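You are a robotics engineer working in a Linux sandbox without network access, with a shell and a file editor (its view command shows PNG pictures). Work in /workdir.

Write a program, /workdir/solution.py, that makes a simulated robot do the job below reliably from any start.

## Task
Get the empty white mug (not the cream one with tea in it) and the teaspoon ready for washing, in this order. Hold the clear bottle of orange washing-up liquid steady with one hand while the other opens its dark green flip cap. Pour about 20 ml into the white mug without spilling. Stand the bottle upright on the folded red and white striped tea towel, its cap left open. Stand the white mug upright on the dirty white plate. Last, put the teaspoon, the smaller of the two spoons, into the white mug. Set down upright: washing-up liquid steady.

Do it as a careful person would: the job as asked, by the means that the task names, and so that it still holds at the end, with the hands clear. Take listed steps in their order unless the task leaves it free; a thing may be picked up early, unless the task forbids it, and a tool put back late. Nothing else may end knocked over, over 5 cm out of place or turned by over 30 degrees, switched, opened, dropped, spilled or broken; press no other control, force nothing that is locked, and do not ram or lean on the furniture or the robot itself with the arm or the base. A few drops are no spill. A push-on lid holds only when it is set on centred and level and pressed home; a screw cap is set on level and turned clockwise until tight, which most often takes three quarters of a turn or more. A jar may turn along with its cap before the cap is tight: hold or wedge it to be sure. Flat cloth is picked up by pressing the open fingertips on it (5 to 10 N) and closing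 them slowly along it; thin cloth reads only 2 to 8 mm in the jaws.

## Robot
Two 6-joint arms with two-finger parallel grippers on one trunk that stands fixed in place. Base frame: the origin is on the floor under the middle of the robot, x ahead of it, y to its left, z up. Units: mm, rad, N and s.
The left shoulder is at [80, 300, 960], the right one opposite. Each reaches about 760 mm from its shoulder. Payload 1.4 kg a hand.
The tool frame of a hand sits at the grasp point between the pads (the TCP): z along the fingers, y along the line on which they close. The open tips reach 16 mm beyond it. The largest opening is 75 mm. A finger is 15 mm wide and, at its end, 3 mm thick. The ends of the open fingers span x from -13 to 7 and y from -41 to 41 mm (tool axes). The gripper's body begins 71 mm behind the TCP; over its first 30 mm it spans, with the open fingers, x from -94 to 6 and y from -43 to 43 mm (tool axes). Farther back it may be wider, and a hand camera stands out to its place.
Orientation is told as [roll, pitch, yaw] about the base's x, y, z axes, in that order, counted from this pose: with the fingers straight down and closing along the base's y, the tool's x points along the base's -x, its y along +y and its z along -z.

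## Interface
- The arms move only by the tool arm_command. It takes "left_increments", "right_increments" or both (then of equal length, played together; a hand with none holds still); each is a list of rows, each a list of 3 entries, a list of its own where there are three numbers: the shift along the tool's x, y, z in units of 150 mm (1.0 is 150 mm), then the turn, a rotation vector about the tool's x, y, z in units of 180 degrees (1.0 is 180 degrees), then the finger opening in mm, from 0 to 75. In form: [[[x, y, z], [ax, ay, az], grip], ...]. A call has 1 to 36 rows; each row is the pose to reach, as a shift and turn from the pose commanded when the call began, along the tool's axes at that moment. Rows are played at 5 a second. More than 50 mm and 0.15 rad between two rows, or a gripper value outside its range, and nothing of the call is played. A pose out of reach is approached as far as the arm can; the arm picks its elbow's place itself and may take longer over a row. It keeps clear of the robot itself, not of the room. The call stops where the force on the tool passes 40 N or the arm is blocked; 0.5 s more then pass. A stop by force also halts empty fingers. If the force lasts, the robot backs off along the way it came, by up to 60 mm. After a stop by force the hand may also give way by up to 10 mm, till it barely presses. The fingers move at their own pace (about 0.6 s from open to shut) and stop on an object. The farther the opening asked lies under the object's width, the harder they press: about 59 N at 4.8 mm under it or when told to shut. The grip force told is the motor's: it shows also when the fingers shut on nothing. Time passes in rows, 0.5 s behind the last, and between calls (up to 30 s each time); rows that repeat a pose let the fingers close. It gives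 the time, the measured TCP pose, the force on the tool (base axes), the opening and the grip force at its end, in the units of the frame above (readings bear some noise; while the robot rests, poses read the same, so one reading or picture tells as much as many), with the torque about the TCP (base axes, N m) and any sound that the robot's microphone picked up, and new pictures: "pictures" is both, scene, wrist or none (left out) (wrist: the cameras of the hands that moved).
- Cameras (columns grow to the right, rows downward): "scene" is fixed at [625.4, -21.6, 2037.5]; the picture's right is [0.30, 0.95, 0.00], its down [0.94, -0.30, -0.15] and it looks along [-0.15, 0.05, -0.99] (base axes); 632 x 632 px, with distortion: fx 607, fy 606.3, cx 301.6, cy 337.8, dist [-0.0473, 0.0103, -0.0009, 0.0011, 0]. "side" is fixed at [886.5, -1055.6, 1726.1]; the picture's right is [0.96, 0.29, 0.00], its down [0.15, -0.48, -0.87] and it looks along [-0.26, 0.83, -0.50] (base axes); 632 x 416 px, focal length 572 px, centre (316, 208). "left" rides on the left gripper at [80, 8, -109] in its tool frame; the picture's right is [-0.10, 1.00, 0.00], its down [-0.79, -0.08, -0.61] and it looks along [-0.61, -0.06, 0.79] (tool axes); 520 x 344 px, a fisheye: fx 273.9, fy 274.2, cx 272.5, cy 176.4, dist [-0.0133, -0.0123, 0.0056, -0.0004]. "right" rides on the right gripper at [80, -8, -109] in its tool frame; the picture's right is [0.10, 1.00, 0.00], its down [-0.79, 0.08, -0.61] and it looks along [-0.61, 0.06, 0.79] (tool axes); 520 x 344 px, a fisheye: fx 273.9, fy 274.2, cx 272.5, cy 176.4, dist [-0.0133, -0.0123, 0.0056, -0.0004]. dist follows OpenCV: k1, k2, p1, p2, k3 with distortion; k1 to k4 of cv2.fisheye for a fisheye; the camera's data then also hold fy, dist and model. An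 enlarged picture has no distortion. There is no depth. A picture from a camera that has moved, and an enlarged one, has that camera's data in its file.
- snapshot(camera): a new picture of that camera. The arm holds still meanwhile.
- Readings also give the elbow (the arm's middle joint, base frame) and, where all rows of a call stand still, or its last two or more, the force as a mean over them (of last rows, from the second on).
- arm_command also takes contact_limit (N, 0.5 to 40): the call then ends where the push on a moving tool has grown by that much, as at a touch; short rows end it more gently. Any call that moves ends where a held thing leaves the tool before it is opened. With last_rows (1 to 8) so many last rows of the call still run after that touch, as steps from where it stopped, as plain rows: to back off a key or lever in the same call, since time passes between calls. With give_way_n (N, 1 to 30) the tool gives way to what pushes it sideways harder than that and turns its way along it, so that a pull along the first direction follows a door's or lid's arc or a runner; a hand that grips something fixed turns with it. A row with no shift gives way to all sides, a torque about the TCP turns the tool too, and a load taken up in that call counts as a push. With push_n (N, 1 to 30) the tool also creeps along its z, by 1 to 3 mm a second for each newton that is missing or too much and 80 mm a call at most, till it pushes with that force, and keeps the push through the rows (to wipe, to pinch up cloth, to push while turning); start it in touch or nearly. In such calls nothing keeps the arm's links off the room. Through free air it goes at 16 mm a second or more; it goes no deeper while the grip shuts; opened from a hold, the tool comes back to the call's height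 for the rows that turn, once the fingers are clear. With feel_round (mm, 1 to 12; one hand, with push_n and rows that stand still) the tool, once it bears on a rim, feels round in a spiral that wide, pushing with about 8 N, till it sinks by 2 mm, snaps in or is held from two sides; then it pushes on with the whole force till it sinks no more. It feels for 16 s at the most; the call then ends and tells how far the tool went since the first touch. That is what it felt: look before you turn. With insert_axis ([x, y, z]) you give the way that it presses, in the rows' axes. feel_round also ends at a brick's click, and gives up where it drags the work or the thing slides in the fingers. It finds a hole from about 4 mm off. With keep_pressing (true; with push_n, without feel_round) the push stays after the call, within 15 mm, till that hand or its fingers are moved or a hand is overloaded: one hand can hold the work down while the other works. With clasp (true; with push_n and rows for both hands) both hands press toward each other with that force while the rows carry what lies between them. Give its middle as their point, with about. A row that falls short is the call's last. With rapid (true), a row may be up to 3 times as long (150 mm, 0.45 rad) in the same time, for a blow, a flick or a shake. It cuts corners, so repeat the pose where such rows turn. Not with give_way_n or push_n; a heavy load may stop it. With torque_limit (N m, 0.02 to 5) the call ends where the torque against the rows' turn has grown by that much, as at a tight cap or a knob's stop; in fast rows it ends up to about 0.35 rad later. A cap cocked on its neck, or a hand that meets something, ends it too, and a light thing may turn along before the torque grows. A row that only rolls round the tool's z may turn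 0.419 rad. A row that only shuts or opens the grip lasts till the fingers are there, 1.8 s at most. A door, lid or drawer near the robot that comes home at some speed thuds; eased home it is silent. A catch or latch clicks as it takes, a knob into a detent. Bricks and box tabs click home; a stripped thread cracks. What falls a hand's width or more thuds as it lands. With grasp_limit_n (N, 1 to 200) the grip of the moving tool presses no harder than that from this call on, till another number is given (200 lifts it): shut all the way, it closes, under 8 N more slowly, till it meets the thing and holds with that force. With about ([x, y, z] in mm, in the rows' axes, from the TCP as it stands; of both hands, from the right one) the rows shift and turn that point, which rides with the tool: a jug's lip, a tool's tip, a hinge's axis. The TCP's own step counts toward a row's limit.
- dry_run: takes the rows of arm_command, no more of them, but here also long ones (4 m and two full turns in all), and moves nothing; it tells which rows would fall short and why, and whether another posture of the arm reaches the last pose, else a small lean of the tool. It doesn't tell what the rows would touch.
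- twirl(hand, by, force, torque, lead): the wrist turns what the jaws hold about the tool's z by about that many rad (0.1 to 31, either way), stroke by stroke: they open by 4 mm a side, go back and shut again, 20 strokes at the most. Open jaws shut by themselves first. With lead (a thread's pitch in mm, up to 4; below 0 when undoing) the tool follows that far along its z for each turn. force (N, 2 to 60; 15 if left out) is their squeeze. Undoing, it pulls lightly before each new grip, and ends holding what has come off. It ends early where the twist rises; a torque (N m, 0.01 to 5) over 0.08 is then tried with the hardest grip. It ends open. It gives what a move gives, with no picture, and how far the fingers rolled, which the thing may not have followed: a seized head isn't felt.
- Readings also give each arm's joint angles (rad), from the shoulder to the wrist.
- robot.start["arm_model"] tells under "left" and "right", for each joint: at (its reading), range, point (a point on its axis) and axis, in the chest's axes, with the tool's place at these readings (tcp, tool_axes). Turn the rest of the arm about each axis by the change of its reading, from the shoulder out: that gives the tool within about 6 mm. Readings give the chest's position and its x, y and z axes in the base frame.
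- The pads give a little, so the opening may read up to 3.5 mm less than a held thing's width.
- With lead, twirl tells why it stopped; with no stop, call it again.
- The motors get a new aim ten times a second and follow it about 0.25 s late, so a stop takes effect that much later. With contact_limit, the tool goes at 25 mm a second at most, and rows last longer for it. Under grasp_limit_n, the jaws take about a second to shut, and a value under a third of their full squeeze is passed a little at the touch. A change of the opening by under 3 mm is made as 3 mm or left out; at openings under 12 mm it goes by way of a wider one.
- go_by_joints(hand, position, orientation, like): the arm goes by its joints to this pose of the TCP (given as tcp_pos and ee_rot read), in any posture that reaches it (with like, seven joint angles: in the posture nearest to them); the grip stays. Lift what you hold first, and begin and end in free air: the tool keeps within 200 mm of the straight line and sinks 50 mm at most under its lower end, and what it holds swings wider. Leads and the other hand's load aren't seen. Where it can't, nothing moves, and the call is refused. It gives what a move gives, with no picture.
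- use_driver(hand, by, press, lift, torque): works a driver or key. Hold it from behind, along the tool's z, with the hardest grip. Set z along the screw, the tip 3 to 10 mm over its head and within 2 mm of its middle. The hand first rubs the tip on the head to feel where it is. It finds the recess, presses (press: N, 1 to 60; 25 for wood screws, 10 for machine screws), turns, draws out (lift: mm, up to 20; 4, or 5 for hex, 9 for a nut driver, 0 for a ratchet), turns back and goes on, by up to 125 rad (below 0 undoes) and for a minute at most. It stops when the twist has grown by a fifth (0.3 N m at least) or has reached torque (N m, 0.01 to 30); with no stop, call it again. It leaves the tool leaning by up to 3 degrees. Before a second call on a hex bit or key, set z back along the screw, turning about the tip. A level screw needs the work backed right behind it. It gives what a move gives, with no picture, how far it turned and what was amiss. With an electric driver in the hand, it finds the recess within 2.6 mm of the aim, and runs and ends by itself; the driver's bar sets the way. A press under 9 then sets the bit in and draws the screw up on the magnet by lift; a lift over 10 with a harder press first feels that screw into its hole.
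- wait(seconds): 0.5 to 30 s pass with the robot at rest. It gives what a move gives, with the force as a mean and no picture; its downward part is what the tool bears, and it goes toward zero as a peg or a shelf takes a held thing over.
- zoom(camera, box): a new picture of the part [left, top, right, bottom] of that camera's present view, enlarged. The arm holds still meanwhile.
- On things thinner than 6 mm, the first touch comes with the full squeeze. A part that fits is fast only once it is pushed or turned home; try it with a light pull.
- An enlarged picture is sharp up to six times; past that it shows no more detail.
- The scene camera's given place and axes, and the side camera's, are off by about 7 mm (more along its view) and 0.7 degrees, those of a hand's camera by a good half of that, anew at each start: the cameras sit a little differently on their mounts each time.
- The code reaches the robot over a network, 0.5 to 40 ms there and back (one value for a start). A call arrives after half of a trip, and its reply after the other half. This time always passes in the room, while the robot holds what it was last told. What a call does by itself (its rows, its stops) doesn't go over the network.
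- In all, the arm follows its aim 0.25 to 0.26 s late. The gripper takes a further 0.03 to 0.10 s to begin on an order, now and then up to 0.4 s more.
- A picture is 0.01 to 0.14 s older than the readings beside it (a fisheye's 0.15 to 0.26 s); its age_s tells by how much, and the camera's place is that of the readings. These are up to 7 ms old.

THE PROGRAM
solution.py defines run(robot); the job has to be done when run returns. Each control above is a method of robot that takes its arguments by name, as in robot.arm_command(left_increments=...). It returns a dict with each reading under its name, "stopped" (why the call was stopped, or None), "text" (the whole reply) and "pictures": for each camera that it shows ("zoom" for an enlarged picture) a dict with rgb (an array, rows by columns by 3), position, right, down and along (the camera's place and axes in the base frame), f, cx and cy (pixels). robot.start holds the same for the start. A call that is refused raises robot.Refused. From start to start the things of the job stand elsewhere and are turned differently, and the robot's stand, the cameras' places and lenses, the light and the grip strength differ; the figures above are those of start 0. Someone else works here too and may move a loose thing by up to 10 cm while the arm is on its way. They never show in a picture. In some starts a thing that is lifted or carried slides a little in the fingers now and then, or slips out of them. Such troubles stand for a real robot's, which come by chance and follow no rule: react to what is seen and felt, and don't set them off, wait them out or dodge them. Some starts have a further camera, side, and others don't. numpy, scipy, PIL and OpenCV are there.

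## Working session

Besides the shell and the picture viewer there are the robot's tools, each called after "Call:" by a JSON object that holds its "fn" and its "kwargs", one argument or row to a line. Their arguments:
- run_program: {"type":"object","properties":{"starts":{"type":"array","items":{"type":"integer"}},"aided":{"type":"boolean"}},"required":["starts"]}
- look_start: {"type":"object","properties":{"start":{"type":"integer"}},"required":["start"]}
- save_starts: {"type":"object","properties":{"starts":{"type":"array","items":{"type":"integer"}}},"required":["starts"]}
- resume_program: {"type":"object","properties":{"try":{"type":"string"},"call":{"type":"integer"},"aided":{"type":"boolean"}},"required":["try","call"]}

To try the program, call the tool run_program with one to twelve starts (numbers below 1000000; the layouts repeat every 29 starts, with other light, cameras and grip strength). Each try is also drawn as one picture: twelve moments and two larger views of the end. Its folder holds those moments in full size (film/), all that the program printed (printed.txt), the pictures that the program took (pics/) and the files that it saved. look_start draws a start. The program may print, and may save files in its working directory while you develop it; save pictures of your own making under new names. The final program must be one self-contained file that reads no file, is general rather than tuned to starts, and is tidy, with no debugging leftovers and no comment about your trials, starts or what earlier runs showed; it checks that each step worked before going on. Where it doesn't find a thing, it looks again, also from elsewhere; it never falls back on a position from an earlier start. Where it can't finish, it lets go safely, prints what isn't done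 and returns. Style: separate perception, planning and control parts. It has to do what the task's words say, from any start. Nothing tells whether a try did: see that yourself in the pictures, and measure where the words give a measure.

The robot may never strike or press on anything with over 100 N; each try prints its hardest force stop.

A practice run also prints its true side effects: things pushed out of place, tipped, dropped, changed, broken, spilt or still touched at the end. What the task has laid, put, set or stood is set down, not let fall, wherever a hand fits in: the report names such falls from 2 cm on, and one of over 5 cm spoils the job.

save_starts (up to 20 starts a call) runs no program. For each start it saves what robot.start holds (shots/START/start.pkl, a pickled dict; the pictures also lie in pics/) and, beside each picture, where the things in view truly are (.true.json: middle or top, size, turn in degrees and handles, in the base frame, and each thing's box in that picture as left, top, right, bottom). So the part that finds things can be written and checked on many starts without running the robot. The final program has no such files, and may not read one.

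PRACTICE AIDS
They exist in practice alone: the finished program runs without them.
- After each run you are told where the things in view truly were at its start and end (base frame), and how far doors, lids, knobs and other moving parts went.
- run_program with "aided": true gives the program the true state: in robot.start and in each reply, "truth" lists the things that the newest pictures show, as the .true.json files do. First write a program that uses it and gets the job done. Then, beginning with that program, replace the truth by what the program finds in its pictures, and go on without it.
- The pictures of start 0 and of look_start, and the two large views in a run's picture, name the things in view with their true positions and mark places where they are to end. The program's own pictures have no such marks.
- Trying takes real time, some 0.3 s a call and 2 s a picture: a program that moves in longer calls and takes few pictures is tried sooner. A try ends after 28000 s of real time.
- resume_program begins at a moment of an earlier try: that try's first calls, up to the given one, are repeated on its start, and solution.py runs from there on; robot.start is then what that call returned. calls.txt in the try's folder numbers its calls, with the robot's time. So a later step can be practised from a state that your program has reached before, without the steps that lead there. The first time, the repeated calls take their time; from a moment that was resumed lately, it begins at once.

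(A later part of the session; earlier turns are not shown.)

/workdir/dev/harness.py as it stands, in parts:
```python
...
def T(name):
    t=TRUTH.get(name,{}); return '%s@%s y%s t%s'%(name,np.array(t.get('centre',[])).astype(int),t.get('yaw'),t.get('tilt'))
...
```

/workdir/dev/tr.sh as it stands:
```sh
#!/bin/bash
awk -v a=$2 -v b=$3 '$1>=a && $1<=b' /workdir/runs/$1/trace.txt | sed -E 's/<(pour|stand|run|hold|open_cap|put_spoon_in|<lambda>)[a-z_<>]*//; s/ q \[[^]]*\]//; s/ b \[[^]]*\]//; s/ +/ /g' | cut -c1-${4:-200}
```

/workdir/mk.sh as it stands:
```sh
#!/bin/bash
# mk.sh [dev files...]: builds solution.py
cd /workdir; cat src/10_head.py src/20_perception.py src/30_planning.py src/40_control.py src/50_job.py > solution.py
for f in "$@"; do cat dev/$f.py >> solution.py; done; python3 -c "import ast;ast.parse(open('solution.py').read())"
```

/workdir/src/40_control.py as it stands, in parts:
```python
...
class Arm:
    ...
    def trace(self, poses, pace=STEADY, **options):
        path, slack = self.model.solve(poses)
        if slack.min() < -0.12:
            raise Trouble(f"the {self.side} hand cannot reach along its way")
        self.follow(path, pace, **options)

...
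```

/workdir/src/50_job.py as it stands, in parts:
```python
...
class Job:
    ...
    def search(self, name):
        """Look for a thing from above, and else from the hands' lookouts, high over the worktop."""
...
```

Call:
{"fn": "run_program", "kwargs": {
  "starts": [65,67,104,60,66,73,76,77,101,100,61,64],
  "aided": false
}}

```text
start 65: the program ran to its end; ended at 385 s after 299 calls; force stops 0; side effects: none; picture: runs/051_start65/film.png
truly, at the start (base frame, mm): washing-up liquid bottle middle [470.0, 174.0, 1007.0], turned -61.0 degrees; flip lid middle [469.0, 173.0, 1118.0], turned to -0.0 degrees (shut 0.0, open 150.0); mug middle [437.0, 323.0, 947.0], turned 106.0 degrees; folded tea towel middle [780.0, 116.0, 908.0], turned 69.0 degrees; side plate middle [530.0, -20.0, 910.0], turned -90.0 degrees; teaspoon middle [497.0, -281.0, 907.0], turned -3.0 degrees; cutlery drawer middle [609.0, 250.0, 754.0], slid to 0.0 (shut 0.0, open 400.0); tumbler middle [600.0, -470.0, 946.0], turned -90.0 degrees; food cupboard door middle [424.0, -251.0, 503.0], turned to 0.0 degrees (shut 0.0, open 100.0); utensil drawer middle [608.0, 250.0, 600.0], slid to 0.0 (shut 0.0, open 400.0); mug middle [740.0, -270.0, 947.0], turned -125.0 degrees
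truly, at the end (base frame, mm): washing-up liquid bottle middle [774.0, 120.0, 1023.0], turned 169.0 degrees; flip lid middle [769.0, 93.0, 1136.0], turned to 146.5 degrees (shut 0.0, open 150.0); mug middle [527.0, 0.0, 954.0], turned 105.0 degrees; folded tea towel middle [781.0, 116.0, 908.0], turned 69.0 degrees; side plate middle [530.0, -20.0, 910.0], turned -90.0 degrees; teaspoon middle [516.0, -28.0, 974.0], turned 31.0 degrees; tumbler middle [600.0, -470.0, 946.0], turned -90.0 degrees
truly, parts that move: flip lid turns from 0 (shut) to 150 (open) degrees: -0 at the start, -0 to 146.5 on the way, 146.5 at the end; cutlery drawer slides from 0 (shut) to 400 (open) mm: 0 at the start, 0 to 0 on the way, 0 at the end; food cupboard door turns from 0 (shut) to 100 (open) degrees: 0 at the start, 0 to 0 on the way, 0 at the end; utensil drawer slides from 0 (shut) to 400 (open) mm: 0 at the start, 0 to 0 on the way, 0 at the end; kettle lid turns from 0 (shut) to 82 (open) degrees: -0 at the start, -0 to -0 on the way, -0 at the end; kettle switch turns from 0 (shut) to 14 (open) degrees: 0 at the start, 0 to 0 on the way, 0 at the end
[255] TROUBLE the spoon has slipped
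Looking again, as the spoon has slipped.

start 67: the program ran to its end; ended at 317 s after 240 calls; force stops 0; side effects: none; picture: runs/051_start67/film.png
truly, at the start (base frame, mm): washing-up liquid bottle middle [500.0, 98.0, 1007.0], turned 26.0 degrees; flip lid middle [501.0, 97.0, 1118.0], turned to -0.0 degrees (shut 0.0, open 150.0); mug middle [531.0, 391.0, 947.0], turned 112.0 degrees; folded tea towel middle [770.0, 70.0, 908.0], turned -90.0 degrees; side plate middle [580.0, -70.0, 910.0], turned -90.0 degrees; teaspoon middle [502.0, -249.0, 907.0], turned 150.0 degrees; cutlery drawer middle [659.0, 200.0, 754.0], slid to 0.0 (shut 0.0, open 400.0); tumbler middle [650.0, -520.0, 946.0], turned -90.0 degrees; food cupboard door middle [474.0, -301.0, 503.0], turned to 0.0 degrees (shut 0.0, open 100.0); utensil drawer middle [658.0, 200.0, 600.0], slid to 0.0 (shut 0.0, open 400.0); mug middle [790.0, -320.0, 947.0], turned -125.0 degrees; spoon middle [805.0, 385.0, 909.0], turned -16.0 degrees
truly, at the end (base frame, mm): washing-up liquid bottle middle [769.0, 65.0, 1023.0], turned 158.0 degrees; flip lid middle [758.0, 39.0, 1135.0], turned to 150.0 degrees (shut 0.0, open 150.0); mug middle [568.0, -63.0, 954.0], turned 117.0 degrees; folded tea towel middle [770.0, 70.0, 908.0], turned -90.0 degrees; side plate middle [580.0, -70.0, 910.0], turned -90.0 degrees; teaspoon middle [596.0, -62.0, 979.0], turned -130.0 degrees; tumbler middle [650.0, -520.0, 946.0], turned -90.0 degrees
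truly, parts that move: flip lid turns from 0 (shut) to 150 (open) degrees: -0 at the start, -0 to 150 on the way, 150 at the end; cutlery drawer slides from 0 (shut) to 400 (open) mm: 0 at the start, 0 to 0 on the way, 0 at the end; food cupboard door turns from 0 (shut) to 100 (open) degrees: 0 at the start, 0 to 0 on the way, 0 at the end; utensil drawer slides from 0 (shut) to 400 (open) mm: 0 at the start, 0 to 0 on the way, 0 at the end; kettle lid turns from 0 (shut) to 82 (open) degrees: -0 at the start, -0 to -0 on the way, -0 at the end; kettle switch turns from 0 (shut) to 14 (open) degrees: 0 at the start, 0 to 0 on the way, 0 at the end

start 104: the program ran to its end; ended at 335 s after 257 calls; force stops 0; side effects: none; picture: runs/051_start104/film.png
truly, at the start (base frame, mm): washing-up liquid bottle middle [486.0, 53.0, 1007.0], turned 41.0 degrees; flip lid middle [487.0, 52.0, 1118.0], turned to -0.0 degrees (shut 0.0, open 150.0); mug middle [497.0, 259.0, 947.0], turned -37.0 degrees; folded tea towel middle [755.0, -103.0, 908.0], turned -38.0 degrees; side plate middle [480.0, -183.0, 910.0], turned 85.0 degrees; teaspoon middle [573.0, -458.0, 907.0], turned 99.0 degrees; cutlery drawer middle [609.0, 50.0, 754.0], slid to 0.0 (shut 0.0, open 400.0); food cupboard door middle [424.0, -451.0, 503.0], turned to 0.0 degrees (shut 0.0, open 100.0)
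truly, at the end (base frame, mm): washing-up liquid bottle middle [755.0, -99.0, 1023.0], turned 32.0 degrees; flip lid middle [741.0, -75.0, 1135.0], turned to 150.0 degrees (shut 0.0, open 150.0); mug middle [488.0, -192.0, 954.0], turned -25.0 degrees; folded tea towel middle [757.0, -103.0, 908.0], turned -38.0 degrees; side plate middle [480.0, -183.0, 910.0], turned 85.0 degrees; teaspoon middle [515.0, -148.0, 974.0], turned 44.0 degrees
truly, parts that move: flip lid turns from 0 (shut) to 150 (open) degrees: -0 at the start, -0 to 150 on the way, 150 at the end; cutlery drawer slides from 0 (shut) to 400 (open) mm: 0 at the start, 0 to 0 on the way, 0 at the end; food cupboard door turns from 0 (shut) to 100 (open) degrees: 0 at the start, 0 to 0 on the way, 0 at the end; kettle lid turns from 0 (shut) to 82 (open) degrees: -0 at the start, -0 to -0 on the way, -0 at the end; kettle switch turns from 0 (shut) to 14 (open) degrees: 0 at the start, 0 to 0 on the way, 0 at the end; utensil drawer slides from 0 (shut) to 400 (open) mm: 0 at the start, 0 to 0 on the way, 0 at the end
[183] TROUBLE the spoon has slipped
Looking again, as the spoon has slipped.

start 60: the program ran to its end; ended at 287 s after 221 calls; force stops 0; side effects: none; picture: runs/051_start60/film.png
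truly, at the start (base frame, mm): washing-up liquid bottle middle [455.0, 171.0, 1007.0], turned 75.0 degrees; flip lid middle [456.0, 171.0, 1118.0], turned to -0.0 degrees (shut 0.0, open 150.0); mug middle [612.0, 261.0, 947.0], turned 20.0 degrees; folded tea towel middle [720.0, 70.0, 908.0], turned -90.0 degrees; side plate middle [530.0, -70.0, 910.0], turned -90.0 degrees; teaspoon middle [550.0, -269.0, 907.0], turned 155.0 degrees; cutlery drawer middle [609.0, 200.0, 754.0], slid to 0.0 (shut 0.0, open 400.0); tumbler middle [600.0, -520.0, 946.0], turned -90.0 degrees; food cupboard door middle [424.0, -301.0, 503.0], turned to 0.0 degrees (shut 0.0, open 100.0); utensil drawer middle [608.0, 200.0, 600.0], slid to 0.0 (shut 0.0, open 400.0); mug middle [740.0, -320.0, 947.0], turned -125.0 degrees
truly, at the end (base frame, mm): washing-up liquid bottle middle [704.0, 55.0, 1023.0], turned 29.0 degrees; flip lid middle [691.0, 79.0, 1138.0], turned to 136.8 degrees (shut 0.0, open 150.0); mug middle [547.0, -65.0, 954.0], turned 13.0 degrees; folded tea towel middle [722.0, 71.0, 908.0], turned -90.0 degrees; side plate middle [530.0, -70.0, 910.0], turned -90.0 degrees; teaspoon middle [550.0, -71.0, 976.0], turned 178.0 degrees; tumbler middle [600.0, -520.0, 946.0], turned -90.0 degrees
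truly, parts that move: flip lid turns from 0 (shut) to 150 (open) degrees: -0 at the start, -0 to 136.8 on the way, 136.8 at the end; cutlery drawer slides from 0 (shut) to 400 (open) mm: 0 at the start, 0 to 0 on the way, 0 at the end; food cupboard door turns from 0 (shut) to 100 (open) degrees: 0 at the start, 0 to 0 on the way, 0 at the end; utensil drawer slides from 0 (shut) to 400 (open) mm: 0 at the start, 0 to 0 on the way, 0 at the end; kettle switch turns from 0 (shut) to 14 (open) degrees: 0 at the start, 0 to 0 on the way, 0 at the end

start 66: the program ran to its end; ended at 275 s after 226 calls; force stops 0; side effects: none; picture: runs/051_start66/film.png
truly, at the start (base frame, mm): washing-up liquid bottle middle [440.0, 146.0, 1007.0], turned -30.0 degrees; flip lid middle [439.0, 145.0, 1118.0], turned to -0.0 degrees (shut 0.0, open 150.0); mug middle [463.0, 447.0, 947.0], turned 102.0 degrees; folded tea towel middle [683.0, 62.0, 908.0], turned -134.0 degrees; side plate middle [446.0, -65.0, 910.0], turned -178.0 degrees; teaspoon middle [501.0, -285.0, 907.0], turned 23.0 degrees; cutlery drawer middle [559.0, 200.0, 754.0], slid to 0.0 (shut 0.0, open 400.0); tumbler middle [550.0, -520.0, 946.0], turned -90.0 degrees; food cupboard door middle [374.0, -301.0, 503.0], turned to 0.0 degrees (shut 0.0, open 100.0); mug middle [690.0, -320.0, 947.0], turned -125.0 degrees; utensil drawer middle [558.0, 200.0, 600.0], slid to 0.0 (shut 0.0, open 400.0); spoon middle [705.0, 385.0, 909.0], turned -16.0 degrees; mug middle [730.0, -160.0, 947.0], turned -70.0 degrees
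truly, at the end (base frame, mm): washing-up liquid bottle middle [674.0, 68.0, 1023.0], turned -14.0 degrees; flip lid middle [680.0, 95.0, 1135.0], turned to 147.8 degrees (shut 0.0, open 150.0); mug middle [443.0, -52.0, 954.0], turned 95.0 degrees; folded tea towel middle [685.0, 61.0, 908.0], turned -134.0 degrees; side plate middle [446.0, -65.0, 910.0], turned -178.0 degrees; teaspoon middle [451.0, -45.0, 979.0], turned -102.0 degrees; tumbler middle [550.0, -520.0, 946.0], turned -90.0 degrees; mug middle [690.0, -320.0, 947.0], turned -125.0 degrees
truly, parts that move: flip lid turns from 0 (shut) to 150 (open) degrees: -0 at the start, -0 to 147.8 on the way, 147.8 at the end; cutlery drawer slides from 0 (shut) to 400 (open) mm: 0 at the start, 0 to 0 on the way, 0 at the end; food cupboard door turns from 0 (shut) to 100 (open) degrees: 0 at the start, 0 to 0 on the way, 0 at the end; utensil drawer slides from 0 (shut) to 400 (open) mm: 0 at the start, 0 to 0 on the way, 0 at the end; kettle switch turns from 0 (shut) to 14 (open) degrees: 0 at the start, 0 to 0 on the way, 0 at the end; kettle lid turns from 0 (shut) to 82 (open) degrees: -0 at the start, -0 to -0 on the way, -0 at the end
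[183] TROUBLE the right hand does not see the spoon where it was
Looking again, as the right hand does not see the spoon where it was.

start 73: the program ran to its end; ended at 357 s after 279 calls; force stops 0; side effects: none; picture: runs/051_start73/film.png
truly, at the start (base frame, mm): washing-up liquid bottle middle [541.0, 88.0, 1007.0], turned -1.0 degrees; flip lid middle [541.0, 87.0, 1118.0], turned to -0.0 degrees (shut 0.0, open 150.0); mug middle [482.0, 236.0, 947.0], turned 34.0 degrees; folded tea towel middle [788.0, 59.0, 908.0], turned -140.0 degrees; side plate middle [530.0, -70.0, 910.0], turned -90.0 degrees; teaspoon middle [559.0, -358.0, 907.0], turned 149.0 degrees; cutlery drawer middle [609.0, 200.0, 754.0], slid to 0.0 (shut 0.0, open 400.0); tumbler middle [600.0, -520.0, 946.0], turned -90.0 degrees; food cupboard door middle [424.0, -301.0, 503.0], turned to 0.0 degrees (shut 0.0, open 100.0); utensil drawer middle [608.0, 200.0, 600.0], slid to 0.0 (shut 0.0, open 400.0); mug middle [740.0, -320.0, 947.0], turned -125.0 degrees
truly, at the end (base frame, mm): washing-up liquid bottle middle [770.0, 63.0, 1023.0], turned -12.0 degrees; flip lid middle [775.0, 91.0, 1135.0], turned to 147.6 degrees (shut 0.0, open 150.0); mug middle [549.0, -63.0, 954.0], turned 30.0 degrees; folded tea towel middle [790.0, 59.0, 908.0], turned -140.0 degrees; side plate middle [530.0, -70.0, 910.0], turned -90.0 degrees; teaspoon middle [548.0, -54.0, 978.0], turned -143.0 degrees; tumbler middle [600.0, -520.0, 946.0], turned -90.0 degrees
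truly, parts that move: flip lid turns from 0 (shut) to 150 (open) degrees: -0 at the start, -0 to 147.6 on the way, 147.6 at the end; cutlery drawer slides from 0 (shut) to 400 (open) mm: 0 at the start, 0 to 0 on the way, 0 at the end; food cupboard door turns from 0 (shut) to 100 (open) degrees: 0 at the start, 0 to 0 on the way, 0 at the end; utensil drawer slides from 0 (shut) to 400 (open) mm: 0 at the start, 0 to 0 on the way, 0 at the end; kettle lid turns from 0 (shut) to 82 (open) degrees: -0 at the start, -0 to -0 on the way, -0 at the end; kettle switch turns from 0 (shut) to 14 (open) degrees: 0 at the start, 0 to 0 on the way, 0 at the end

start 76: the program ran to its end; ended at 260 s after 195 calls; force stops 0; side effects: none; picture: runs/051_start76/film.png
truly, at the start (base frame, mm): washing-up liquid bottle middle [528.0, -388.0, 1007.0], turned -11.0 degrees; flip lid middle [528.0, -389.0, 1118.0], turned to -0.0 degrees (shut 0.0, open 150.0); mug middle [689.0, -148.0, 947.0], turned 85.0 degrees; folded tea towel middle [585.0, -614.0, 908.0], turned -51.0 degrees; side plate middle [269.0, -577.0, 910.0], turned 140.0 degrees; teaspoon middle [119.0, -643.0, 907.0], turned -54.0 degrees; cutlery drawer middle [572.0, -360.0, 754.0], slid to 0.0 (shut 0.0, open 400.0); utensil drawer middle [572.0, -359.0, 600.0], slid to 0.0 (shut 0.0, open 400.0)
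truly, at the end (base frame, mm): washing-up liquid bottle middle [575.0, -612.0, 1023.0], turned 8.0 degrees; flip lid middle [572.0, -584.0, 1135.0], turned to 150.0 degrees (shut 0.0, open 150.0); mug middle [266.0, -564.0, 954.0], turned 80.0 degrees; folded tea towel middle [586.0, -615.0, 908.0], turned -51.0 degrees; side plate middle [269.0, -577.0, 910.0], turned 140.0 degrees; teaspoon middle [289.0, -586.0, 979.0], turned -170.0 degrees
truly, parts that move: flip lid turns from 0 (shut) to 150 (open) degrees: -0 at the start, -0 to 150 on the way, 150 at the end; cutlery drawer slides from 0 (shut) to 400 (open) mm: 0 at the start, 0 to 0 on the way, 0 at the end; utensil drawer slides from 0 (shut) to 400 (open) mm: 0 at the start, 0 to 0 on the way, 0 at the end; kettle switch turns from 0 (shut) to 14 (open) degrees: 0 at the start, 0 to 0 on the way, 0 at the end; kettle lid turns from 0 (shut) to 82 (open) degrees: -0 at the start, -0 to -0 on the way, -0 at the end; food cupboard door turns from 0 (shut) to 100 (open) degrees: 0 at the start, 0 to 0 on the way, 0 at the end

start 77: the program ran to its end; ended at 344 s after 265 calls; force stops 0; side effects: none; picture: runs/051_start77/film.png
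truly, at the start (base frame, mm): washing-up liquid bottle middle [560.0, 196.0, 1007.0], turned 38.0 degrees; flip lid middle [561.0, 195.0, 1118.0], turned to -0.0 degrees (shut 0.0, open 150.0); mug middle [503.0, 405.0, 947.0], turned 166.0 degrees; folded tea towel middle [764.0, 24.0, 908.0], turned -99.0 degrees; side plate middle [497.0, -120.0, 910.0], turned -119.0 degrees; teaspoon middle [549.0, -367.0, 907.0], turned -84.0 degrees; cutlery drawer middle [609.0, 150.0, 754.0], slid to 0.0 (shut 0.0, open 400.0); tumbler middle [600.0, -570.0, 946.0], turned -90.0 degrees; food cupboard door middle [424.0, -351.0, 503.0], turned to 0.0 degrees (shut 0.0, open 100.0); utensil drawer middle [608.0, 150.0, 600.0], slid to 0.0 (shut 0.0, open 400.0); mug middle [740.0, -370.0, 947.0], turned -125.0 degrees
truly, at the end (base frame, mm): washing-up liquid bottle middle [743.0, 32.0, 1023.0], turned 155.0 degrees; flip lid middle [731.0, 6.0, 1135.0], turned to 148.9 degrees (shut 0.0, open 150.0); mug middle [479.0, -124.0, 954.0], turned 164.0 degrees; folded tea towel middle [766.0, 23.0, 908.0], turned -99.0 degrees; side plate middle [497.0, -120.0, 910.0], turned -119.0 degrees; teaspoon middle [518.0, -118.0, 979.0], turned -149.0 degrees
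truly, parts that move: flip lid turns from 0 (shut) to 150 (open) degrees: -0 at the start, -0 to 148.9 on the way, 148.9 at the end; cutlery drawer slides from 0 (shut) to 400 (open) mm: 0 at the start, 0 to 0 on the way, 0 at the end; food cupboard door turns from 0 (shut) to 100 (open) degrees: 0 at the start, 0 to 0 on the way, 0 at the end; utensil drawer slides from 0 (shut) to 400 (open) mm: 0 at the start, 0 to 0 on the way, 0 at the end; kettle lid turns from 0 (shut) to 82 (open) degrees: -0 at the start, -0 to -0 on the way, -0 at the end; kettle switch turns from 0 (shut) to 14 (open) degrees: 0 at the start, 0 to 0 on the way, 0 at the end

start 101: the program ran to its end; ended at 326 s after 257 calls; force stops 0; side effects: none; picture: runs/051_start101/film.png
truly, at the start (base frame, mm): washing-up liquid bottle middle [520.0, -44.0, 1007.0], turned -134.0 degrees; flip lid middle [519.0, -43.0, 1118.0], turned to -0.0 degrees (shut 0.0, open 150.0); mug middle [485.0, 294.0, 947.0], turned -163.0 degrees; folded tea towel middle [777.0, -106.0, 908.0], turned -33.0 degrees; side plate middle [530.0, -220.0, 910.0], turned -90.0 degrees; teaspoon middle [467.0, -366.0, 907.0], turned 173.0 degrees; cutlery drawer middle [609.0, 50.0, 754.0], slid to 0.0 (shut 0.0, open 400.0); food cupboard door middle [424.0, -451.0, 503.0], turned to 0.0 degrees (shut 0.0, open 100.0)
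truly, at the end (base frame, mm): washing-up liquid bottle middle [762.0, -109.0, 1023.0], turned -164.0 degrees; flip lid middle [770.0, -136.0, 1135.0], turned to 148.1 degrees (shut 0.0, open 150.0); mug middle [506.0, -229.0, 954.0], turned -160.0 degrees; folded tea towel middle [779.0, -105.0, 908.0], turned -33.0 degrees; side plate middle [530.0, -220.0, 910.0], turned -90.0 degrees; teaspoon middle [528.0, -201.0, 979.0], turned -91.0 degrees
truly, parts that move: flip lid turns from 0 (shut) to 150 (open) degrees: -0 at the start, -0 to 148.1 on the way, 148.1 at the end; cutlery drawer slides from 0 (shut) to 400 (open) mm: 0 at the start, 0 to 0 on the way, 0 at the end; food cupboard door turns from 0 (shut) to 100 (open) degrees: 0 at the start, 0 to 0 on the way, 0 at the end; utensil drawer slides from 0 (shut) to 400 (open) mm: 0 at the start, 0 to 0 on the way, 0 at the end; kettle lid turns from 0 (shut) to 82 (open) degrees: -0 at the start, -0 to -0 on the way, -0 at the end; kettle switch turns from 0 (shut) to 14 (open) degrees: 0 at the start, 0 to 0 on the way, 0 at the end
[213] TROUBLE the spoon has slipped
Looking again, as the spoon has slipped.

start 100: the program ran to its end; ended at 432 s after 328 calls; force stops 0; side effects: none; picture: runs/051_start100/film.png
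truly, at the start (base frame, mm): washing-up liquid bottle middle [472.0, 160.0, 1007.0], turned 71.0 degrees; flip lid middle [473.0, 160.0, 1118.0], turned to -0.0 degrees (shut 0.0, open 150.0); mug middle [577.0, 282.0, 947.0], turned -168.0 degrees; folded tea towel middle [745.0, 8.0, 908.0], turned 165.0 degrees; side plate middle [530.0, -120.0, 910.0], turned -90.0 degrees; teaspoon middle [533.0, -391.0, 907.0], turned 87.0 degrees; cutlery drawer middle [609.0, 150.0, 754.0], slid to 0.0 (shut 0.0, open 400.0); food cupboard door middle [424.0, -351.0, 503.0], turned to 0.0 degrees (shut 0.0, open 100.0); tumbler middle [600.0, -570.0, 946.0], turned -90.0 degrees; utensil drawer middle [608.0, 150.0, 600.0], slid to 0.0 (shut 0.0, open 400.0)
truly, at the end (base frame, mm): washing-up liquid bottle middle [742.0, 11.0, 1023.0], turned 150.0 degrees; flip lid middle [728.0, -13.0, 1135.0], turned to 150.0 degrees (shut 0.0, open 150.0); mug middle [524.0, -124.0, 954.0], turned -156.0 degrees; folded tea towel middle [747.0, 7.0, 908.0], turned 165.0 degrees; side plate middle [530.0, -120.0, 910.0], turned -90.0 degrees; teaspoon middle [559.0, -116.0, 975.0], turned 164.0 degrees
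truly, parts that move: flip lid turns from 0 (shut) to 150 (open) degrees: -0 at the start, -0 to 150 on the way, 150 at the end; cutlery drawer slides from 0 (shut) to 400 (open) mm: 0 at the start, 0 to 0 on the way, 0 at the end; food cupboard door turns from 0 (shut) to 100 (open) degrees: 0 at the start, 0 to 0 on the way, 0 at the end; utensil drawer slides from 0 (shut) to 400 (open) mm: 0 at the start, 0 to 0 on the way, 0 at the end; kettle lid turns from 0 (shut) to 82 (open) degrees: -0 at the start, -0 to -0 on the way, -0 at the end; kettle switch turns from 0 (shut) to 14 (open) degrees: 0 at the start, 0 to 0 on the way, 0 at the end
[285] TROUBLE the spoon has slipped
Looking again, as the spoon has slipped.

start 61: the program ran to its end; ended at 236 s after 187 calls; force stops 0; side effects: none; picture: runs/051_start61/film.png
truly, at the start (base frame, mm): washing-up liquid bottle middle [468.0, 137.0, 1007.0], turned 148.0 degrees; flip lid middle [469.0, 138.0, 1118.0], turned to -0.0 degrees (shut 0.0, open 150.0); mug middle [460.0, 298.0, 947.0], turned -115.0 degrees; folded tea towel middle [785.0, 105.0, 908.0], turned -155.0 degrees; side plate middle [561.0, -38.0, 910.0], turned -2.0 degrees; teaspoon middle [537.0, -188.0, 907.0], turned -11.0 degrees; cutlery drawer middle [609.0, 250.0, 754.0], slid to 0.0 (shut 0.0, open 400.0); tumbler middle [600.0, -470.0, 946.0], turned -90.0 degrees; food cupboard door middle [424.0, -251.0, 503.0], turned to 0.0 degrees (shut 0.0, open 100.0); utensil drawer middle [608.0, 250.0, 600.0], slid to 0.0 (shut 0.0, open 400.0); mug middle [740.0, -270.0, 947.0], turned -125.0 degrees
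truly, at the end (base frame, mm): washing-up liquid bottle middle [772.0, 121.0, 1023.0], turned 165.0 degrees; flip lid middle [765.0, 94.0, 1135.0], turned to 150.0 degrees (shut 0.0, open 150.0); mug middle [563.0, -54.0, 954.0], turned -109.0 degrees; folded tea towel middle [786.0, 104.0, 908.0], turned -155.0 degrees; side plate middle [561.0, -38.0, 910.0], turned -2.0 degrees; teaspoon middle [548.0, -28.0, 979.0], turned 7.0 degrees; tumbler middle [600.0, -470.0, 946.0], turned -90.0 degrees
truly, parts that move: flip lid turns from 0 (shut) to 150 (open) degrees: -0 at the start, -0 to 150 on the way, 150 at the end; cutlery drawer slides from 0 (shut) to 400 (open) mm: 0 at the start, 0 to 0 on the way, 0 at the end; food cupboard door turns from 0 (shut) to 100 (open) degrees: 0 at the start, 0 to 0 on the way, 0 at the end; utensil drawer slides from 0 (shut) to 400 (open) mm: 0 at the start, 0 to 0 on the way, 0 at the end; kettle switch turns from 0 (shut) to 14 (open) degrees: 0 at the start, 0 to 0 on the way, 0 at the end; kettle lid turns from 0 (shut) to 82 (open) degrees: -0 at the start, -0 to -0 on the way, -0 at the end

start 64: the program ran to its end; ended at 353 s after 285 calls; force stops 0; side effects: none; picture: runs/051_start64/film.png
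truly, at the start (base frame, mm): washing-up liquid bottle middle [481.0, 16.0, 1007.0], turned -10.0 degrees; flip lid middle [481.0, 15.0, 1118.0], turned to -0.0 degrees (shut 0.0, open 150.0); mug middle [514.0, 175.0, 947.0], turned 33.0 degrees; folded tea towel middle [749.0, -61.0, 908.0], turned 126.0 degrees; side plate middle [468.0, -175.0, 910.0], turned 6.0 degrees; teaspoon middle [492.0, -377.0, 907.0], turned -160.0 degrees; cutlery drawer middle [559.0, 100.0, 754.0], slid to 0.0 (shut 0.0, open 400.0); food cupboard door middle [374.0, -401.0, 503.0], turned to 0.0 degrees (shut 0.0, open 100.0); tumbler middle [550.0, -620.0, 946.0], turned -90.0 degrees; mug middle [690.0, -420.0, 947.0], turned -125.0 degrees; spoon middle [705.0, 285.0, 909.0], turned -16.0 degrees; mug middle [730.0, -260.0, 947.0], turned -70.0 degrees; utensil drawer middle [558.0, 100.0, 600.0], slid to 0.0 (shut 0.0, open 400.0); fork middle [725.0, 375.0, 911.0], turned 18.0 degrees
truly, at the end (base frame, mm): washing-up liquid bottle middle [734.0, -80.0, 1023.0], turned 11.0 degrees; flip lid middle [729.0, -56.0, 1141.0], turned to 124.2 degrees (shut 0.0, open 150.0); mug middle [486.0, -169.0, 954.0], turned 33.0 degrees; folded tea towel middle [751.0, -61.0, 908.0], turned 126.0 degrees; side plate middle [468.0, -175.0, 910.0], turned 6.0 degrees; teaspoon middle [482.0, -161.0, 977.0], turned -159.0 degrees
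truly, parts that move: flip lid turns from 0 (shut) to 150 (open) degrees: -0 at the start, -0 to 149.9 on the way, 124.2 at the end; cutlery drawer slides from 0 (shut) to 400 (open) mm: 0 at the start, 0 to 0 on the way, 0 at the end; food cupboard door turns from 0 (shut) to 100 (open) degrees: 0 at the start, 0 to 0 on the way, 0 at the end; utensil drawer slides from 0 (shut) to 400 (open) mm: 0 at the start, 0 to 0 on the way, 0 at the end; kettle lid turns from 0 (shut) to 82 (open) degrees: -0 at the start, -0 to -0 on the way, -0 at the end; kettle switch turns from 0 (shut) to 14 (open) degrees: 0 at the start, 0 to 0 on the way, 0 at the end
[239] TROUBLE the spoon has slipped
Looking again, as the spoon has slipped.
```

```bash
cd /workdir && for a in "051_start65 249 255" "051_start104 177 183" "051_start101 207 213" "051_start100 279 285" "051_start64 233 239"; do echo $a; dev/tr.sh $a 300 | grep -v regain | sed -E 's/\] \[[^]]*\] w [0-9.]+ F/] F/' | cut -c1-170| tail -4; done; grep -H "gripped.*spoon" runs/051_*/said.txt | sed 's/runs.051_start//; s/.said.txt//' | cut -c1-100;  cat runs/051_start64/said.txt | cut -c1-120 | grep -vE "tint|confirm|lifted"
```

```text
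051_start65 249 255
250 311.0 r 3 fingers<grip at [ 461.7 -276.5 923.4] y-3 p51 lag [ -1.8 -1.4 -15.9] F [-3. 0. 7.1] gap 14.2 
251 312.1 r 3 glide<bear_down<grip at [ 462.1 -275.8 923.7] y-3 p51 lag [ -1.1 -0.3 -15.4] F [-1.2 -0.4 9.9] gap 13.8 
252 313.7 r 3 fingers<grip at [ 466.1 -275.4 923.9] y-3 p49 lag [ -5.1 -0.7 -15.7] F [-1. 0.3 4.5] gap 6.4 
255 316.9 r 6 glide<lift<lift<carry at [ 458.8 -278.8 956.1] y-4 p52 lag [ 1.5 -1.7 7.8] F [ 1. 0.9 -0.1] gap 0.0 spoon@[] yNone tNone
051_start104 177 183
178 216.9 r 3 fingers<grip at [ 567.7 -457.7 924.5] y-59 p59 lag [ 2. 0.4 -3.5] F [ 3.9 -1.4 2.8] gap 14.2 
179 218.0 r 3 glide<bear_down<grip at [ 567.5 -458. 924.7] y-58 p59 lag [ 1.8 0.2 -6.6] F [ 6.1 -0.8 4.4] gap 14.2 
180 219.7 r 3 fingers<grip at [ 569.8 -458.2 924.4] y-57 p59 lag [-0.6 0.4 -6.3] F [3.8 0.2 4. ] gap 5.3 
183 223.5 r 6 glide<lift<lift<carry at [ 567. -456.1 960.7] y-59 p60 lag [-0. -0.7 -4.3] F [-5.9 1.1 -3.1] gap 0.0 spoon@[] yNone tNone
051_start101 207 213
208 255.3 r 3 fingers<grip at [ 504.7 -369.3 915.3] y-5 p80 lag [ -0.4 -1.8 -15.9] F [ 1.7 -0.2 5.6] gap 14.4 
209 256.4 r 3 glide<bear_down<grip at [ 504.2 -369.4 915.3] y-5 p80 lag [ -0. -0.6 -16.2] F [ 5.1 -0.4 7.3] gap 14.0 
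210 257.9 r 3 fingers<grip at [ 504.4 -369.4 914.8] y-5 p80 lag [ -0.2 -0.6 -15.7] F [ 4.4 -0.9 7.5] gap 7.4 
213 261.9 r 6 glide<lift<lift<carry at [ 503.9 -371.5 952.1] y-9 p81 lag [-0.6 -1.5 -2.7] F [1. 0.2 0.5] gap 0.0 spoon@[] yNone tNone
051_start100 279 285
280 362.4 r 3 fingers<grip at [ 430.3 -366.8 912.7] y-140 p86 lag [ 4.1 0.6 -14.6] F [ 2.3 -2. 7.6] gap 13.9 
281 363.5 r 3 glide<bear_down<grip at [ 430. -366.7 912.5] y-141 p86 lag [ 0.4 0.8 -14.1] F [ 3.6 -1.2 8.8] gap 13.9 
282 364.8 r 3 fingers<grip at [ 428.2 -366.3 912.8] y-145 p86 lag [ 2.2 0.4 -14.4] F [2.3 0. 8.4] gap 8.2 
285 368.0 r 5 glide<lift<lift<carry at [ 435.8 -366.7 943.9] y-140 p86 lag [-0.8 0.3 -0.8] F [0.8 0.1 0.8] gap 0.0 spoon@[] yNone tNone
051_start64 233 239
234 279.9 r 3 fingers<grip at [ 525.4 -362. 914.5] y27 p73 lag [ -1.5 -0.1 -13.8] F [ 2. -0.2 4.2] gap 14.0 
235 281.0 r 3 glide<bear_down<grip at [ 525.2 -361.9 913.6] y27 p72 lag [ 0.4 -0.9 -15.1] F [ 0.6 -1.1 5.3] gap 14.0 
236 282.7 r 3 fingers<grip at [ 526. -362.3 914.1] y27 p72 lag [ -0.4 -0.5 -15.6] F [-4. 1.7 3.5] gap 7.2 
239 285.9 r 6 glide<lift<lift<carry at [ 525.3 -361.8 941.6] y27 p73 lag [-1.3 1.5 3.9] F [-5.4 1.6 -2.9] gap 0.0 spoon@[] yNone tNone
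100:[252 324s] gripped right spoon  y-47 p76 gap 5.7 miss [ 1.4 -1.6 -0.5]
100:[282 365s] gripped right spoon  y-115 p88 gap 8.2 miss [-0.1 -6.1 -1.2]
100:[317 413s] gripped right spoon  y-104 p88 gap 8.4 miss [ 0.2 -6.3 -2.3]
101:[210 258s] gripped right spoon  y-5 p78 gap 7.4 miss [1.2 1.  4.4]
101:[246 309s] gripped right spoon  y-4 p77 gap 1.8 miss [-2.9  1.7  0.1]
104:[180 220s] gripped right spoon  y-59 p61 gap 5.3 miss [0.1 1.  2.8]
104:[214 269s] gripped right spoon  y-63 p61 gap 5.3 miss [-0.1  0.7  0.1]
104:[246 315s] gripped right spoon  y-103 p87 gap 8.0 miss [-0.6 -4.6  3.5]
60:[179 227s] gripped right spoon  y-26 p62 gap 5.3 miss [-0.6 -3.8  2.6]
60:[210 268s] gripped right spoon  y-42 p78 gap 7.6 miss [-2.8 -3.1  0.9]
61:[176 216s] gripped right spoon  y-10 p53 gap 8.3 miss [-1.   5.6  3.7]
64:[236 283s] gripped right spoon  y21 p70 gap 7.2 miss [-1.4 -2.   1.9]
64:[273 332s] gripped right spoon  y19 p70 gap 1.6 miss [-2.  -0.5  1. ]
65:[252 314s] gripped right spoon  y-1 p51 gap 6.4 miss [-2.9  2.9  5.5]
65:[287 360s] gripped right spoon  y0 p53 gap 6.8 miss [-1.6 -5.   4.8]
66:[215 253s] gripped right spoon  y19 p53 gap 6.1 miss [-2.4 -1.2  2.9]
67:[224 289s] gripped right spoon  y-29 p80 gap 7.6 miss [ 8.4 -4.4  3.7]
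73:[233 286s] gripped right spoon  y-5 p67 gap 5.6 miss [-1.9  1.2  5. ]
73:[268 338s] gripped right spoon  y-76 p88 gap 7.4 miss [ 0.2 -1.3  6.2]
76:[182 231s] gripped right spoon  y-55 p53 gap 7.2 miss [-2.9 -3.6  2.2]
77:[221 281s] gripped right spoon  y-71 p53 gap 5.0 miss [ 0.4 -1.1  2.1]
77:[253 323s] gripped right spoon  y58 p88 gap 7.3 miss [-0.4  2.8  2.4]
[6 10s] note plate (472,-175,900,0) 0.82  
[6 10s] note towel (754,-62,900,35) 0.94  
[7 10s] note bottle (485,16,899,-8) 0.70 lid 0 [] yNone tNone
[8 10s] note mug (504,165,900,33) 0.82  [] yNone tNone
[10 10s] note spoon (495,-378,899,-159) 0.72  [] yNone tNone
[33 52s] gripped left bottle  y-8 p0 gap 45.5 miss [ 0.7 -0.2  0.2]
[51 65s] set bottle (424,58,900,-79) miss [ 0.9 -1.3  2.9]
[66 87s] pinch 28.8
[73 106s] lid 132
[89 119s] set bottle (538,-14,900,-3) miss [ 0.2 -3.2  8.5]
[94 126s] note bottle (539,-14,899,-3) 0.67 lid 132 [] yNone tNone
[104 139s] sight right bottle 0.60 [18.   2.9  7.3] [ 0.7 -0.6  1.9] sd [4.3 4.6 3.8] chi 14
[110 147s] gripped right bottle  y-3 p0 gap 45.4 miss [0.7 0.8 0.7]
[139 170s] watch 0.53 [-18.6  22.3   4.7] [4.2 2.8 0.3]
[171 200s] set bottle (742,-65,916,12) miss [12.9  7.2 26.9]
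[177 208s] note bottle (739,-80,915,10) 0.67 lid 119 [] yNone tNone
[192 235s] gripped left mug  y-71 p29 gap 8.3 miss [ 0.3 -0.  -0.4]
[211 249s] set mug (472,-175,906,40) miss [ 0.9 -1.3 11. ]
[218 257s] note mug (475,-178,906,30) 0.80  [] yNone tNone
[236 283s] gripped right spoon  y21 p70 gap 7.2 miss [-1.4 -2.   1.9]
[239 286s] TROUBLE the spoon has slipped
[257 312s] mouth change 0.000
[273 332s] gripped right spoon  y19 p70 gap 1.6 miss [-2.  -0.5  1. ]
[285 349s] mouth change 0.515
[285 349s] cpu 38
```

```bash
cd /workdir && sed -n '208,214p' runs/051_start101/calls.txt | cut -c1-300; cat > solution.py <<'E'
import numpy as np
from scipy.spatial.transform import Rotation
def run(robot):
    r=robot.start
    R=Rotation.from_euler('xyz',r['right_ee_rot']).as_matrix()*[-1,1,-1]
    up=R.T@[0,0,1.]
    for i in range(16):
        r=robot.arm_command(right_increments=[[list(up*4/150),[0,0,0],0]],pictures='scene')
        t=[t for t in r.get('truth',[]) if t['name']=='teaspoon']
        print(i,r['right_tcp_pos'],r['right_opening'],r['right_gripper_force'],r['stopped'],[(x['centre'],x.get('tilt')) for x in t])
E
dev/tr.sh 051_start64 110 172 300 | sed -E 's/ F \[[^]]*\]//; s/ bottle@.*//' | cut -c1-150 | awk 'NR%3==1'
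```

```text
208 255.3 s arm_command
209 256.4 s arm_command
210 257.9 s arm_command
211 260.5 s arm_command
212 261.2 s go_by_joints
213 261.9 s go_by_joints
214 263.2 s arm_command
110 147.3 r 3 fingers<grip at [ 550.3 -16.6 1020. ] y-3 p2 lag [-0.7 -0.8 1.3] [ 0. -0.2 0.3 -0.4 0.2 -0. ] w 0.0 gap 45.4 
113 150.1 r H glide<lift<lift<carry at [ 548.9 -16.8 1064.4] y-3 p1 lag [-0.7 0.5 44.2] [ 0.1 -2.4 -1.5 -3.2 0.1 -0.3] w 2.9 gap 43.0
116 152.3 r H glide<settle<lift<lift at [ 550.4 -17.9 1063. ] y-3 p0 lag [ 2.8 -3.7 -2.5] [-0.4 0.5 -0.1 -0.6 0.4 -0.8] w 1.9 gap 43.0
119 155.0 r H carry at [ 427.5 67. 1062.1] y23 p1 lag [-2.4 2.1 15. ] [ 0.2 -1. 0.1 -1.8 -0.5 0.3] w 1.4 gap 43.0
122 157.4 r H carry at [ 385. 161.3 1063.4] y45 p1 lag [2.8 3.3 6.3] [-0.1 0.6 -0.9 -1. -0.3 0. ] w 1.4 gap 43.0
125 160.1 r H carry at [ 478.3 277.9 1066.2] y57 p2 lag [3.3 1.4 6.8] [-0.2 0.6 -0.9 -1.4 -0.4 -0.1] w 1.4 gap 43.0
128 162.6 r H carry at [ 448. 281.2 1067.7] y26 p1 lag [-3. 4.8 2.7] [ 0.4 0.7 -1.3 -0.2 0.2 0.3] w 1.4 gap 43.0
132 164.9 r H pour at [ 459.4 267.9 1064.7] y25 p0 lag [-7. 5.4 5.3] [ 0.4 -0.7 0.6 -0.4 -1.3 1.9] w 1.1 gap 43.0
135 167.2 r H pour at [ 463.7 258.1 1042.8] y25 p1 lag [-5.6 3. 11.1] [ 0.1 -1.1 0.8 -1. -1.5 1.2] w 1.1 gap 43.0
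138 169.5 r H pour at [ 467.3 244.8 1006.9] y26 p3 lag [-2.3 4.8 10.2] [ 0.2 0.2 0.1 -3. -0.8 1.8] w 1.1 gap 43.0
142 171.8 r H glide<settle at [474.7 234.9 992.5] y26 p3 lag [-0.1 3.2 16.2] [-0. 0.1 -0. -3.7 -0.7 1.9] w 1.3 gap 43.0
145 174.0 r H glide<settle at [475.7 230. 975.6] y28 p4 lag [ 6. -2. 24.8] [-0.5 -0.4 -0.3 -4. 0.2 2.5] w 1.3 gap 43.0
148 176.2 r H glide<settle at [477.5 228.4 977.2] y27 p4 lag [ 9.7 -4.4 66.3] [-0.6 -2.4 -1.9 -5.3 1.2 2.8] w 2.1 gap 43.0
151 184.3 r H pour at [ 459.4 272.6 1086.5] y26 p1 lag [-1.3 3.3 24.8] [ 0.1 -0.6 -0.5 -3.8 -0.4 -0.2] w 2.4 gap 42.8
155 188.0 r H carry<set_down at [ 415.1 150. 1083.9] y57 p3 lag [-1. -0.7 42. ] [-0.1 -2. -0.2 -5. -0.5 0.1] w 2.2 gap 41.4
158 190.4 r H carry<set_down at [ 479.9 41.7 1083.9] y44 p3 lag [ 5.3 3.3 37.8] [-0.1 -0.4 -1.8 -4.6 0. 0.1] w 2.2 gap 41.4
161 192.8 r H carry<set_down at [ 615.3 -24.4 1086.1] y27 p3 lag [ 4.5 0.6 34.5] [-0.1 -0.5 -1.7 -3.5 0.1 0.1] w 2.2 gap 41.4
164 195.5 r H carry<set_down at [ 753. -89.4 1090.9] y11 p3 lag [ 0.9 -0.1 36.2] [ 0.1 -1. -0.7 -4.5 0.7 0.2] w 2.2 gap 40.7
168 197.8 r H glide<touch_down<set_down at [ 750.9 -80.7 1086.8] y12 p0 lag [-1. -4.6 39.4] [-0.3 -1.9 0. -4. -0.2 -0.5] w 2.4 gap 40.7
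171 200.3 r 1 glide<bear_down<set_down at [ 752. -77.5 1084.4] y12 p-2 lag [ 1.1 4. -20.9] [ 0.2 1.4 -0.2 1.2 -0.2 0.2] w 0.0 gap 40.7
```

Call:
{"fn": "resume_program", "kwargs": {
  "try": "051_start101",
  "call": 210,
  "aided": true
}}

```text
start 101: the program ran to its end; ended at 271 s after 16 calls; force stops 0; side effects: none; picture: runs/052_start101/film.png
truly, at the start (base frame, mm): washing-up liquid bottle middle [520.0, -44.0, 1007.0], turned -134.0 degrees; flip lid middle [519.0, -43.0, 1118.0], turned to -0.0 degrees (shut 0.0, open 150.0); mug middle [485.0, 294.0, 947.0], turned -163.0 degrees; folded tea towel middle [777.0, -106.0, 908.0], turned -33.0 degrees; side plate middle [530.0, -220.0, 910.0], turned -90.0 degrees; teaspoon middle [467.0, -366.0, 907.0], turned 173.0 degrees; cutlery drawer middle [609.0, 50.0, 754.0], slid to 0.0 (shut 0.0, open 400.0); food cupboard door middle [424.0, -451.0, 503.0], turned to 0.0 degrees (shut 0.0, open 100.0)
truly, at the end (base frame, mm): washing-up liquid bottle middle [762.0, -109.0, 1023.0], turned -164.0 degrees; flip lid middle [770.0, -136.0, 1135.0], turned to 148.1 degrees (shut 0.0, open 150.0); mug middle [506.0, -229.0, 954.0], turned -160.0 degrees; folded tea towel middle [779.0, -105.0, 908.0], turned -33.0 degrees; side plate middle [530.0, -220.0, 910.0], turned -90.0 degrees; teaspoon middle [475.0, -364.0, 907.0], turned 174.0 degrees; mug middle [740.0, -470.0, 947.0], turned -125.0 degrees; mug middle [780.0, -310.0, 947.0], turned -70.0 degrees; tumbler middle [600.0, -670.0, 946.0], turned -90.0 degrees; kettle switch middle [903.0, -425.0, 938.0], turned to 0.0 degrees (shut 0.0, open 14.0); dish brush middle [730.0, -700.0, 920.0], turned -82.0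 degrees
truly, parts that move: flip lid turns from 0 (shut) to 150 (open) degrees: -0 at the start, -0 to 148.1 on the way, 148.1 at the end; cutlery drawer slides from 0 (shut) to 400 (open) mm: 0 at the start, 0 to 0 on the way, 0 at the end; food cupboard door turns from 0 (shut) to 100 (open) degrees: 0 at the start, 0 to 0 on the way, 0 at the end; utensil drawer slides from 0 (shut) to 400 (open) mm: 0 at the start, 0 to 0 on the way, 0 at the end; kettle lid turns from 0 (shut) to 82 (open) degrees: -0 at the start, -0 to -0 on the way, -0 at the end; kettle switch turns from 0 (shut) to 14 (open) degrees: 0 at the start, 0 to 0 on the way, 0 at the end
0 [504.3, -369.8, 915.2] 7.4 41.5 None [([468.0, -365.0, 907.0], 0)]
1 [504.5, -370.1, 915.4] 7.4 41.5 None [([468.0, -365.0, 907.0], 0)]
2 [504.0, -369.2, 916.2] 7.4 41.6 None [([467.0, -365.0, 908.0], 1)]
3 [504.3, -369.6, 917.9] 7.4 41.4 None [([467.0, -365.0, 910.0], 1)]
4 [503.9, -369.4, 921.4] 7.4 41.0 None [([467.0, -365.0, 913.0], 1)]
5 [503.7, -369.4, 924.5] 7.4 41.3 None [([467.0, -365.0, 917.0], 1)]
6 [504.8, -369.9, 929.4] 7.4 41.5 None [([468.0, -365.0, 919.0], 2)]
7 [505.2, -369.6, 933.1] 7.4 41.4 None [([468.0, -365.0, 923.0], 2)]
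8 [504.9, -369.8, 936.4] 7.4 41.3 None [([468.0, -365.0, 926.0], 2)]
9 [505.0, -369.8, 940.3] 7.4 41.8 None [([468.0, -365.0, 930.0], 2)]
10 [505.3, -370.0, 943.9] 7.4 41.8 None [([468.0, -365.0, 933.0], 2)]
11 [505.7, -369.6, 950.0] 0.0 8.9 stopped in row 1 (right hand): the held thing left the tool; the commanded pose is now the measured one [([475.0, -364.0, 907.0], 18)]
12 [505.3, -368.9, 954.2] 0.0 8.4 None [([475.0, -364.0, 907.0], 18)]
13 [506.3, -369.6, 960.1] 0.0 8.4 None [([475.0, -364.0, 907.0], 18)]
14 [505.7, -369.7, 964.4] 0.0 8.6 None [([475.0, -364.0, 907.0], 18)]
15 [505.9, -369.5, 969.0] 0.0 7.9 None [([475.0, -364.0, 907.0], 18)]
```

```bash
cd /workdir && ./mk.sh && cat > dev/t_gap.py <<'E'
import glob,re,collections
out=collections.defaultdict(list)
for f in sorted(glob.glob('runs/04[6-9]*/trace.txt')+glob.glob('runs/05[01]*/trace.txt')):
    cur={}
    for l in list(open(f))+['0 0 l gap 0','0 0 r gap 0']:
        side=l.split()[2]; g=float(re.search(r'gap (\S+)',l)[1]); m=re.search(r' (bottle|mug|spoon)@',l)
        if m: cur.setdefault(side,[m[1],l.split()[0],[]])[2].append(g)
        elif side in cur:
            n,c,gs=cur.pop(side); out[n].append((round(gs[0]-min(gs),1),round(max(gs)-gs[0],1),f.split('/')[1].replace('_start','/')+':'+c,gs[0]))
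for n in ('bottle','mug'): print(n,len(out[n]),sorted(out[n],reverse=True)[:9],'grow',sorted((x[1] for x in out[n]),reverse=True)[:5])
E
python3 dev/t_gap.py; grep -H "set bottle" runs/05[01]_*/said.txt runs/048_*/printed.txt | sed -E 's/runs.//; s/.(said|printed).txt//; s/\[ +/[/g' | awk '{z=$NF; sub(/\]/,"",z); if (z+0>9) print}' | cut -c1-110
```

```text
bottle 84 [(33.1, 1.1, '046/9:33', 33.1), (32.7, 0.8, '050/59:33', 32.7), (32.2, 0.0, '048/4:38', 32.2), (12.5, 0.0, '049/46:32', 45.5), (4.7, 1.0, '051/64:111', 45.4), (0.7, 0.0, '049/47:27', 46.0), (0.6, 0.0, '051/76:27', 46.1), (0.6, 0.0, '050/59:108', 46.0), (0.6, 0.0, '048/13:33', 31.7)] grow [1.1, 1.0, 0.8, 0.1, 0.1]
mug 44 [(1.8, 0.0, '046/8:235', 6.0), (1.7, 0.0, '051/100:213', 8.4), (1.6, 0.0, '048/4:224', 8.0), (0.9, 0.0, '051/64:193', 7.4), (0.8, 0.0, '051/66:146', 6.5), (0.8, 0.0, '050/31:134', 7.6), (0.6, 0.0, '051/76:140', 8.3), (0.6, 0.0, '048/13:182', 7.6), (0.5, 0.0, '048/10:182', 7.4)] grow [4.6, 0.0, 0.0, 0.0, 0.0]
050_start37:[47 54s] set bottle (418,-230,900,-100) miss [-0.9 -2.5 12.4]
050_start37:[131 151s] set bottle (678,64,916,8) miss [5.7 -0.2 18.4]
050_start48:[143 169s] set bottle (757,32,916,-19) miss [4.2 -2.1 16.1]
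050_start59:[189 244s] set bottle (724,12,916,148) miss [3.2 -3.6  9.7]
050_start62:[129 159s] set bottle (753,17,916,-19) miss [5.9 -2.2 17.9]
050_start9:[146 200s] set bottle (782,54,916,152) miss [5.9 -2.7 11.9]
051_start64:[171 200s] set bottle (742,-65,916,12) miss [12.9  7.2 26.9]
051_start66:[127 147s] set bottle (666,60,916,-15) miss [2.2  2.7 14.1]
051_start73:[175 216s] set bottle (762,72,916,-15) miss [1.5 0.3 9.7]
051_start77:[159 206s] set bottle (757,28,916,156) miss [1.   2.7 10.9]
048_start18:[140 160s] set bottle (582,-616,916,-12) miss [3.8 -0.7 14.1]
048_start4:[198 256s] set bottle (784,34,916,148) miss [4.8 -0.2 11.9]
```

```bash
cd /workdir && cat > solution.py <<'E'
def run(robot):
    robot.wait(seconds=0.5)
    robot.snapshot(camera='right'); robot.snapshot(camera='left')
E
grep -E "gripped|lifted|watch|set b" runs/051_start66/said.txt | head -8 | cut -c1-100
```

```text
[30 46s] gripped left bottle  y-30 p0 gap 45.6 miss [ 0.5 -0.3 -0.2]
[35 50s] lifted bottle w 2.5 z 934.0 gap 45.6
[49 61s] set bottle (406,-230,900,-90) miss [-0.1 -1.4  6.8]
[72 100s] lifted bottle w 2.7 z 931.0 gap 45.6
[100 121s] watch 0.53 [8.4 1.6 0.6] [ 5.   3.2 -0.9]
[127 147s] set bottle (666,60,916,-15) miss [ 2.2  2.7 14.1]
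[145 172s] gripped left mug  y-27 p49 gap 6.5 miss [-1.7  3.2 -0. ]
[149 176s] lifted mug w 2.2 z 935.0 gap 6.1
```

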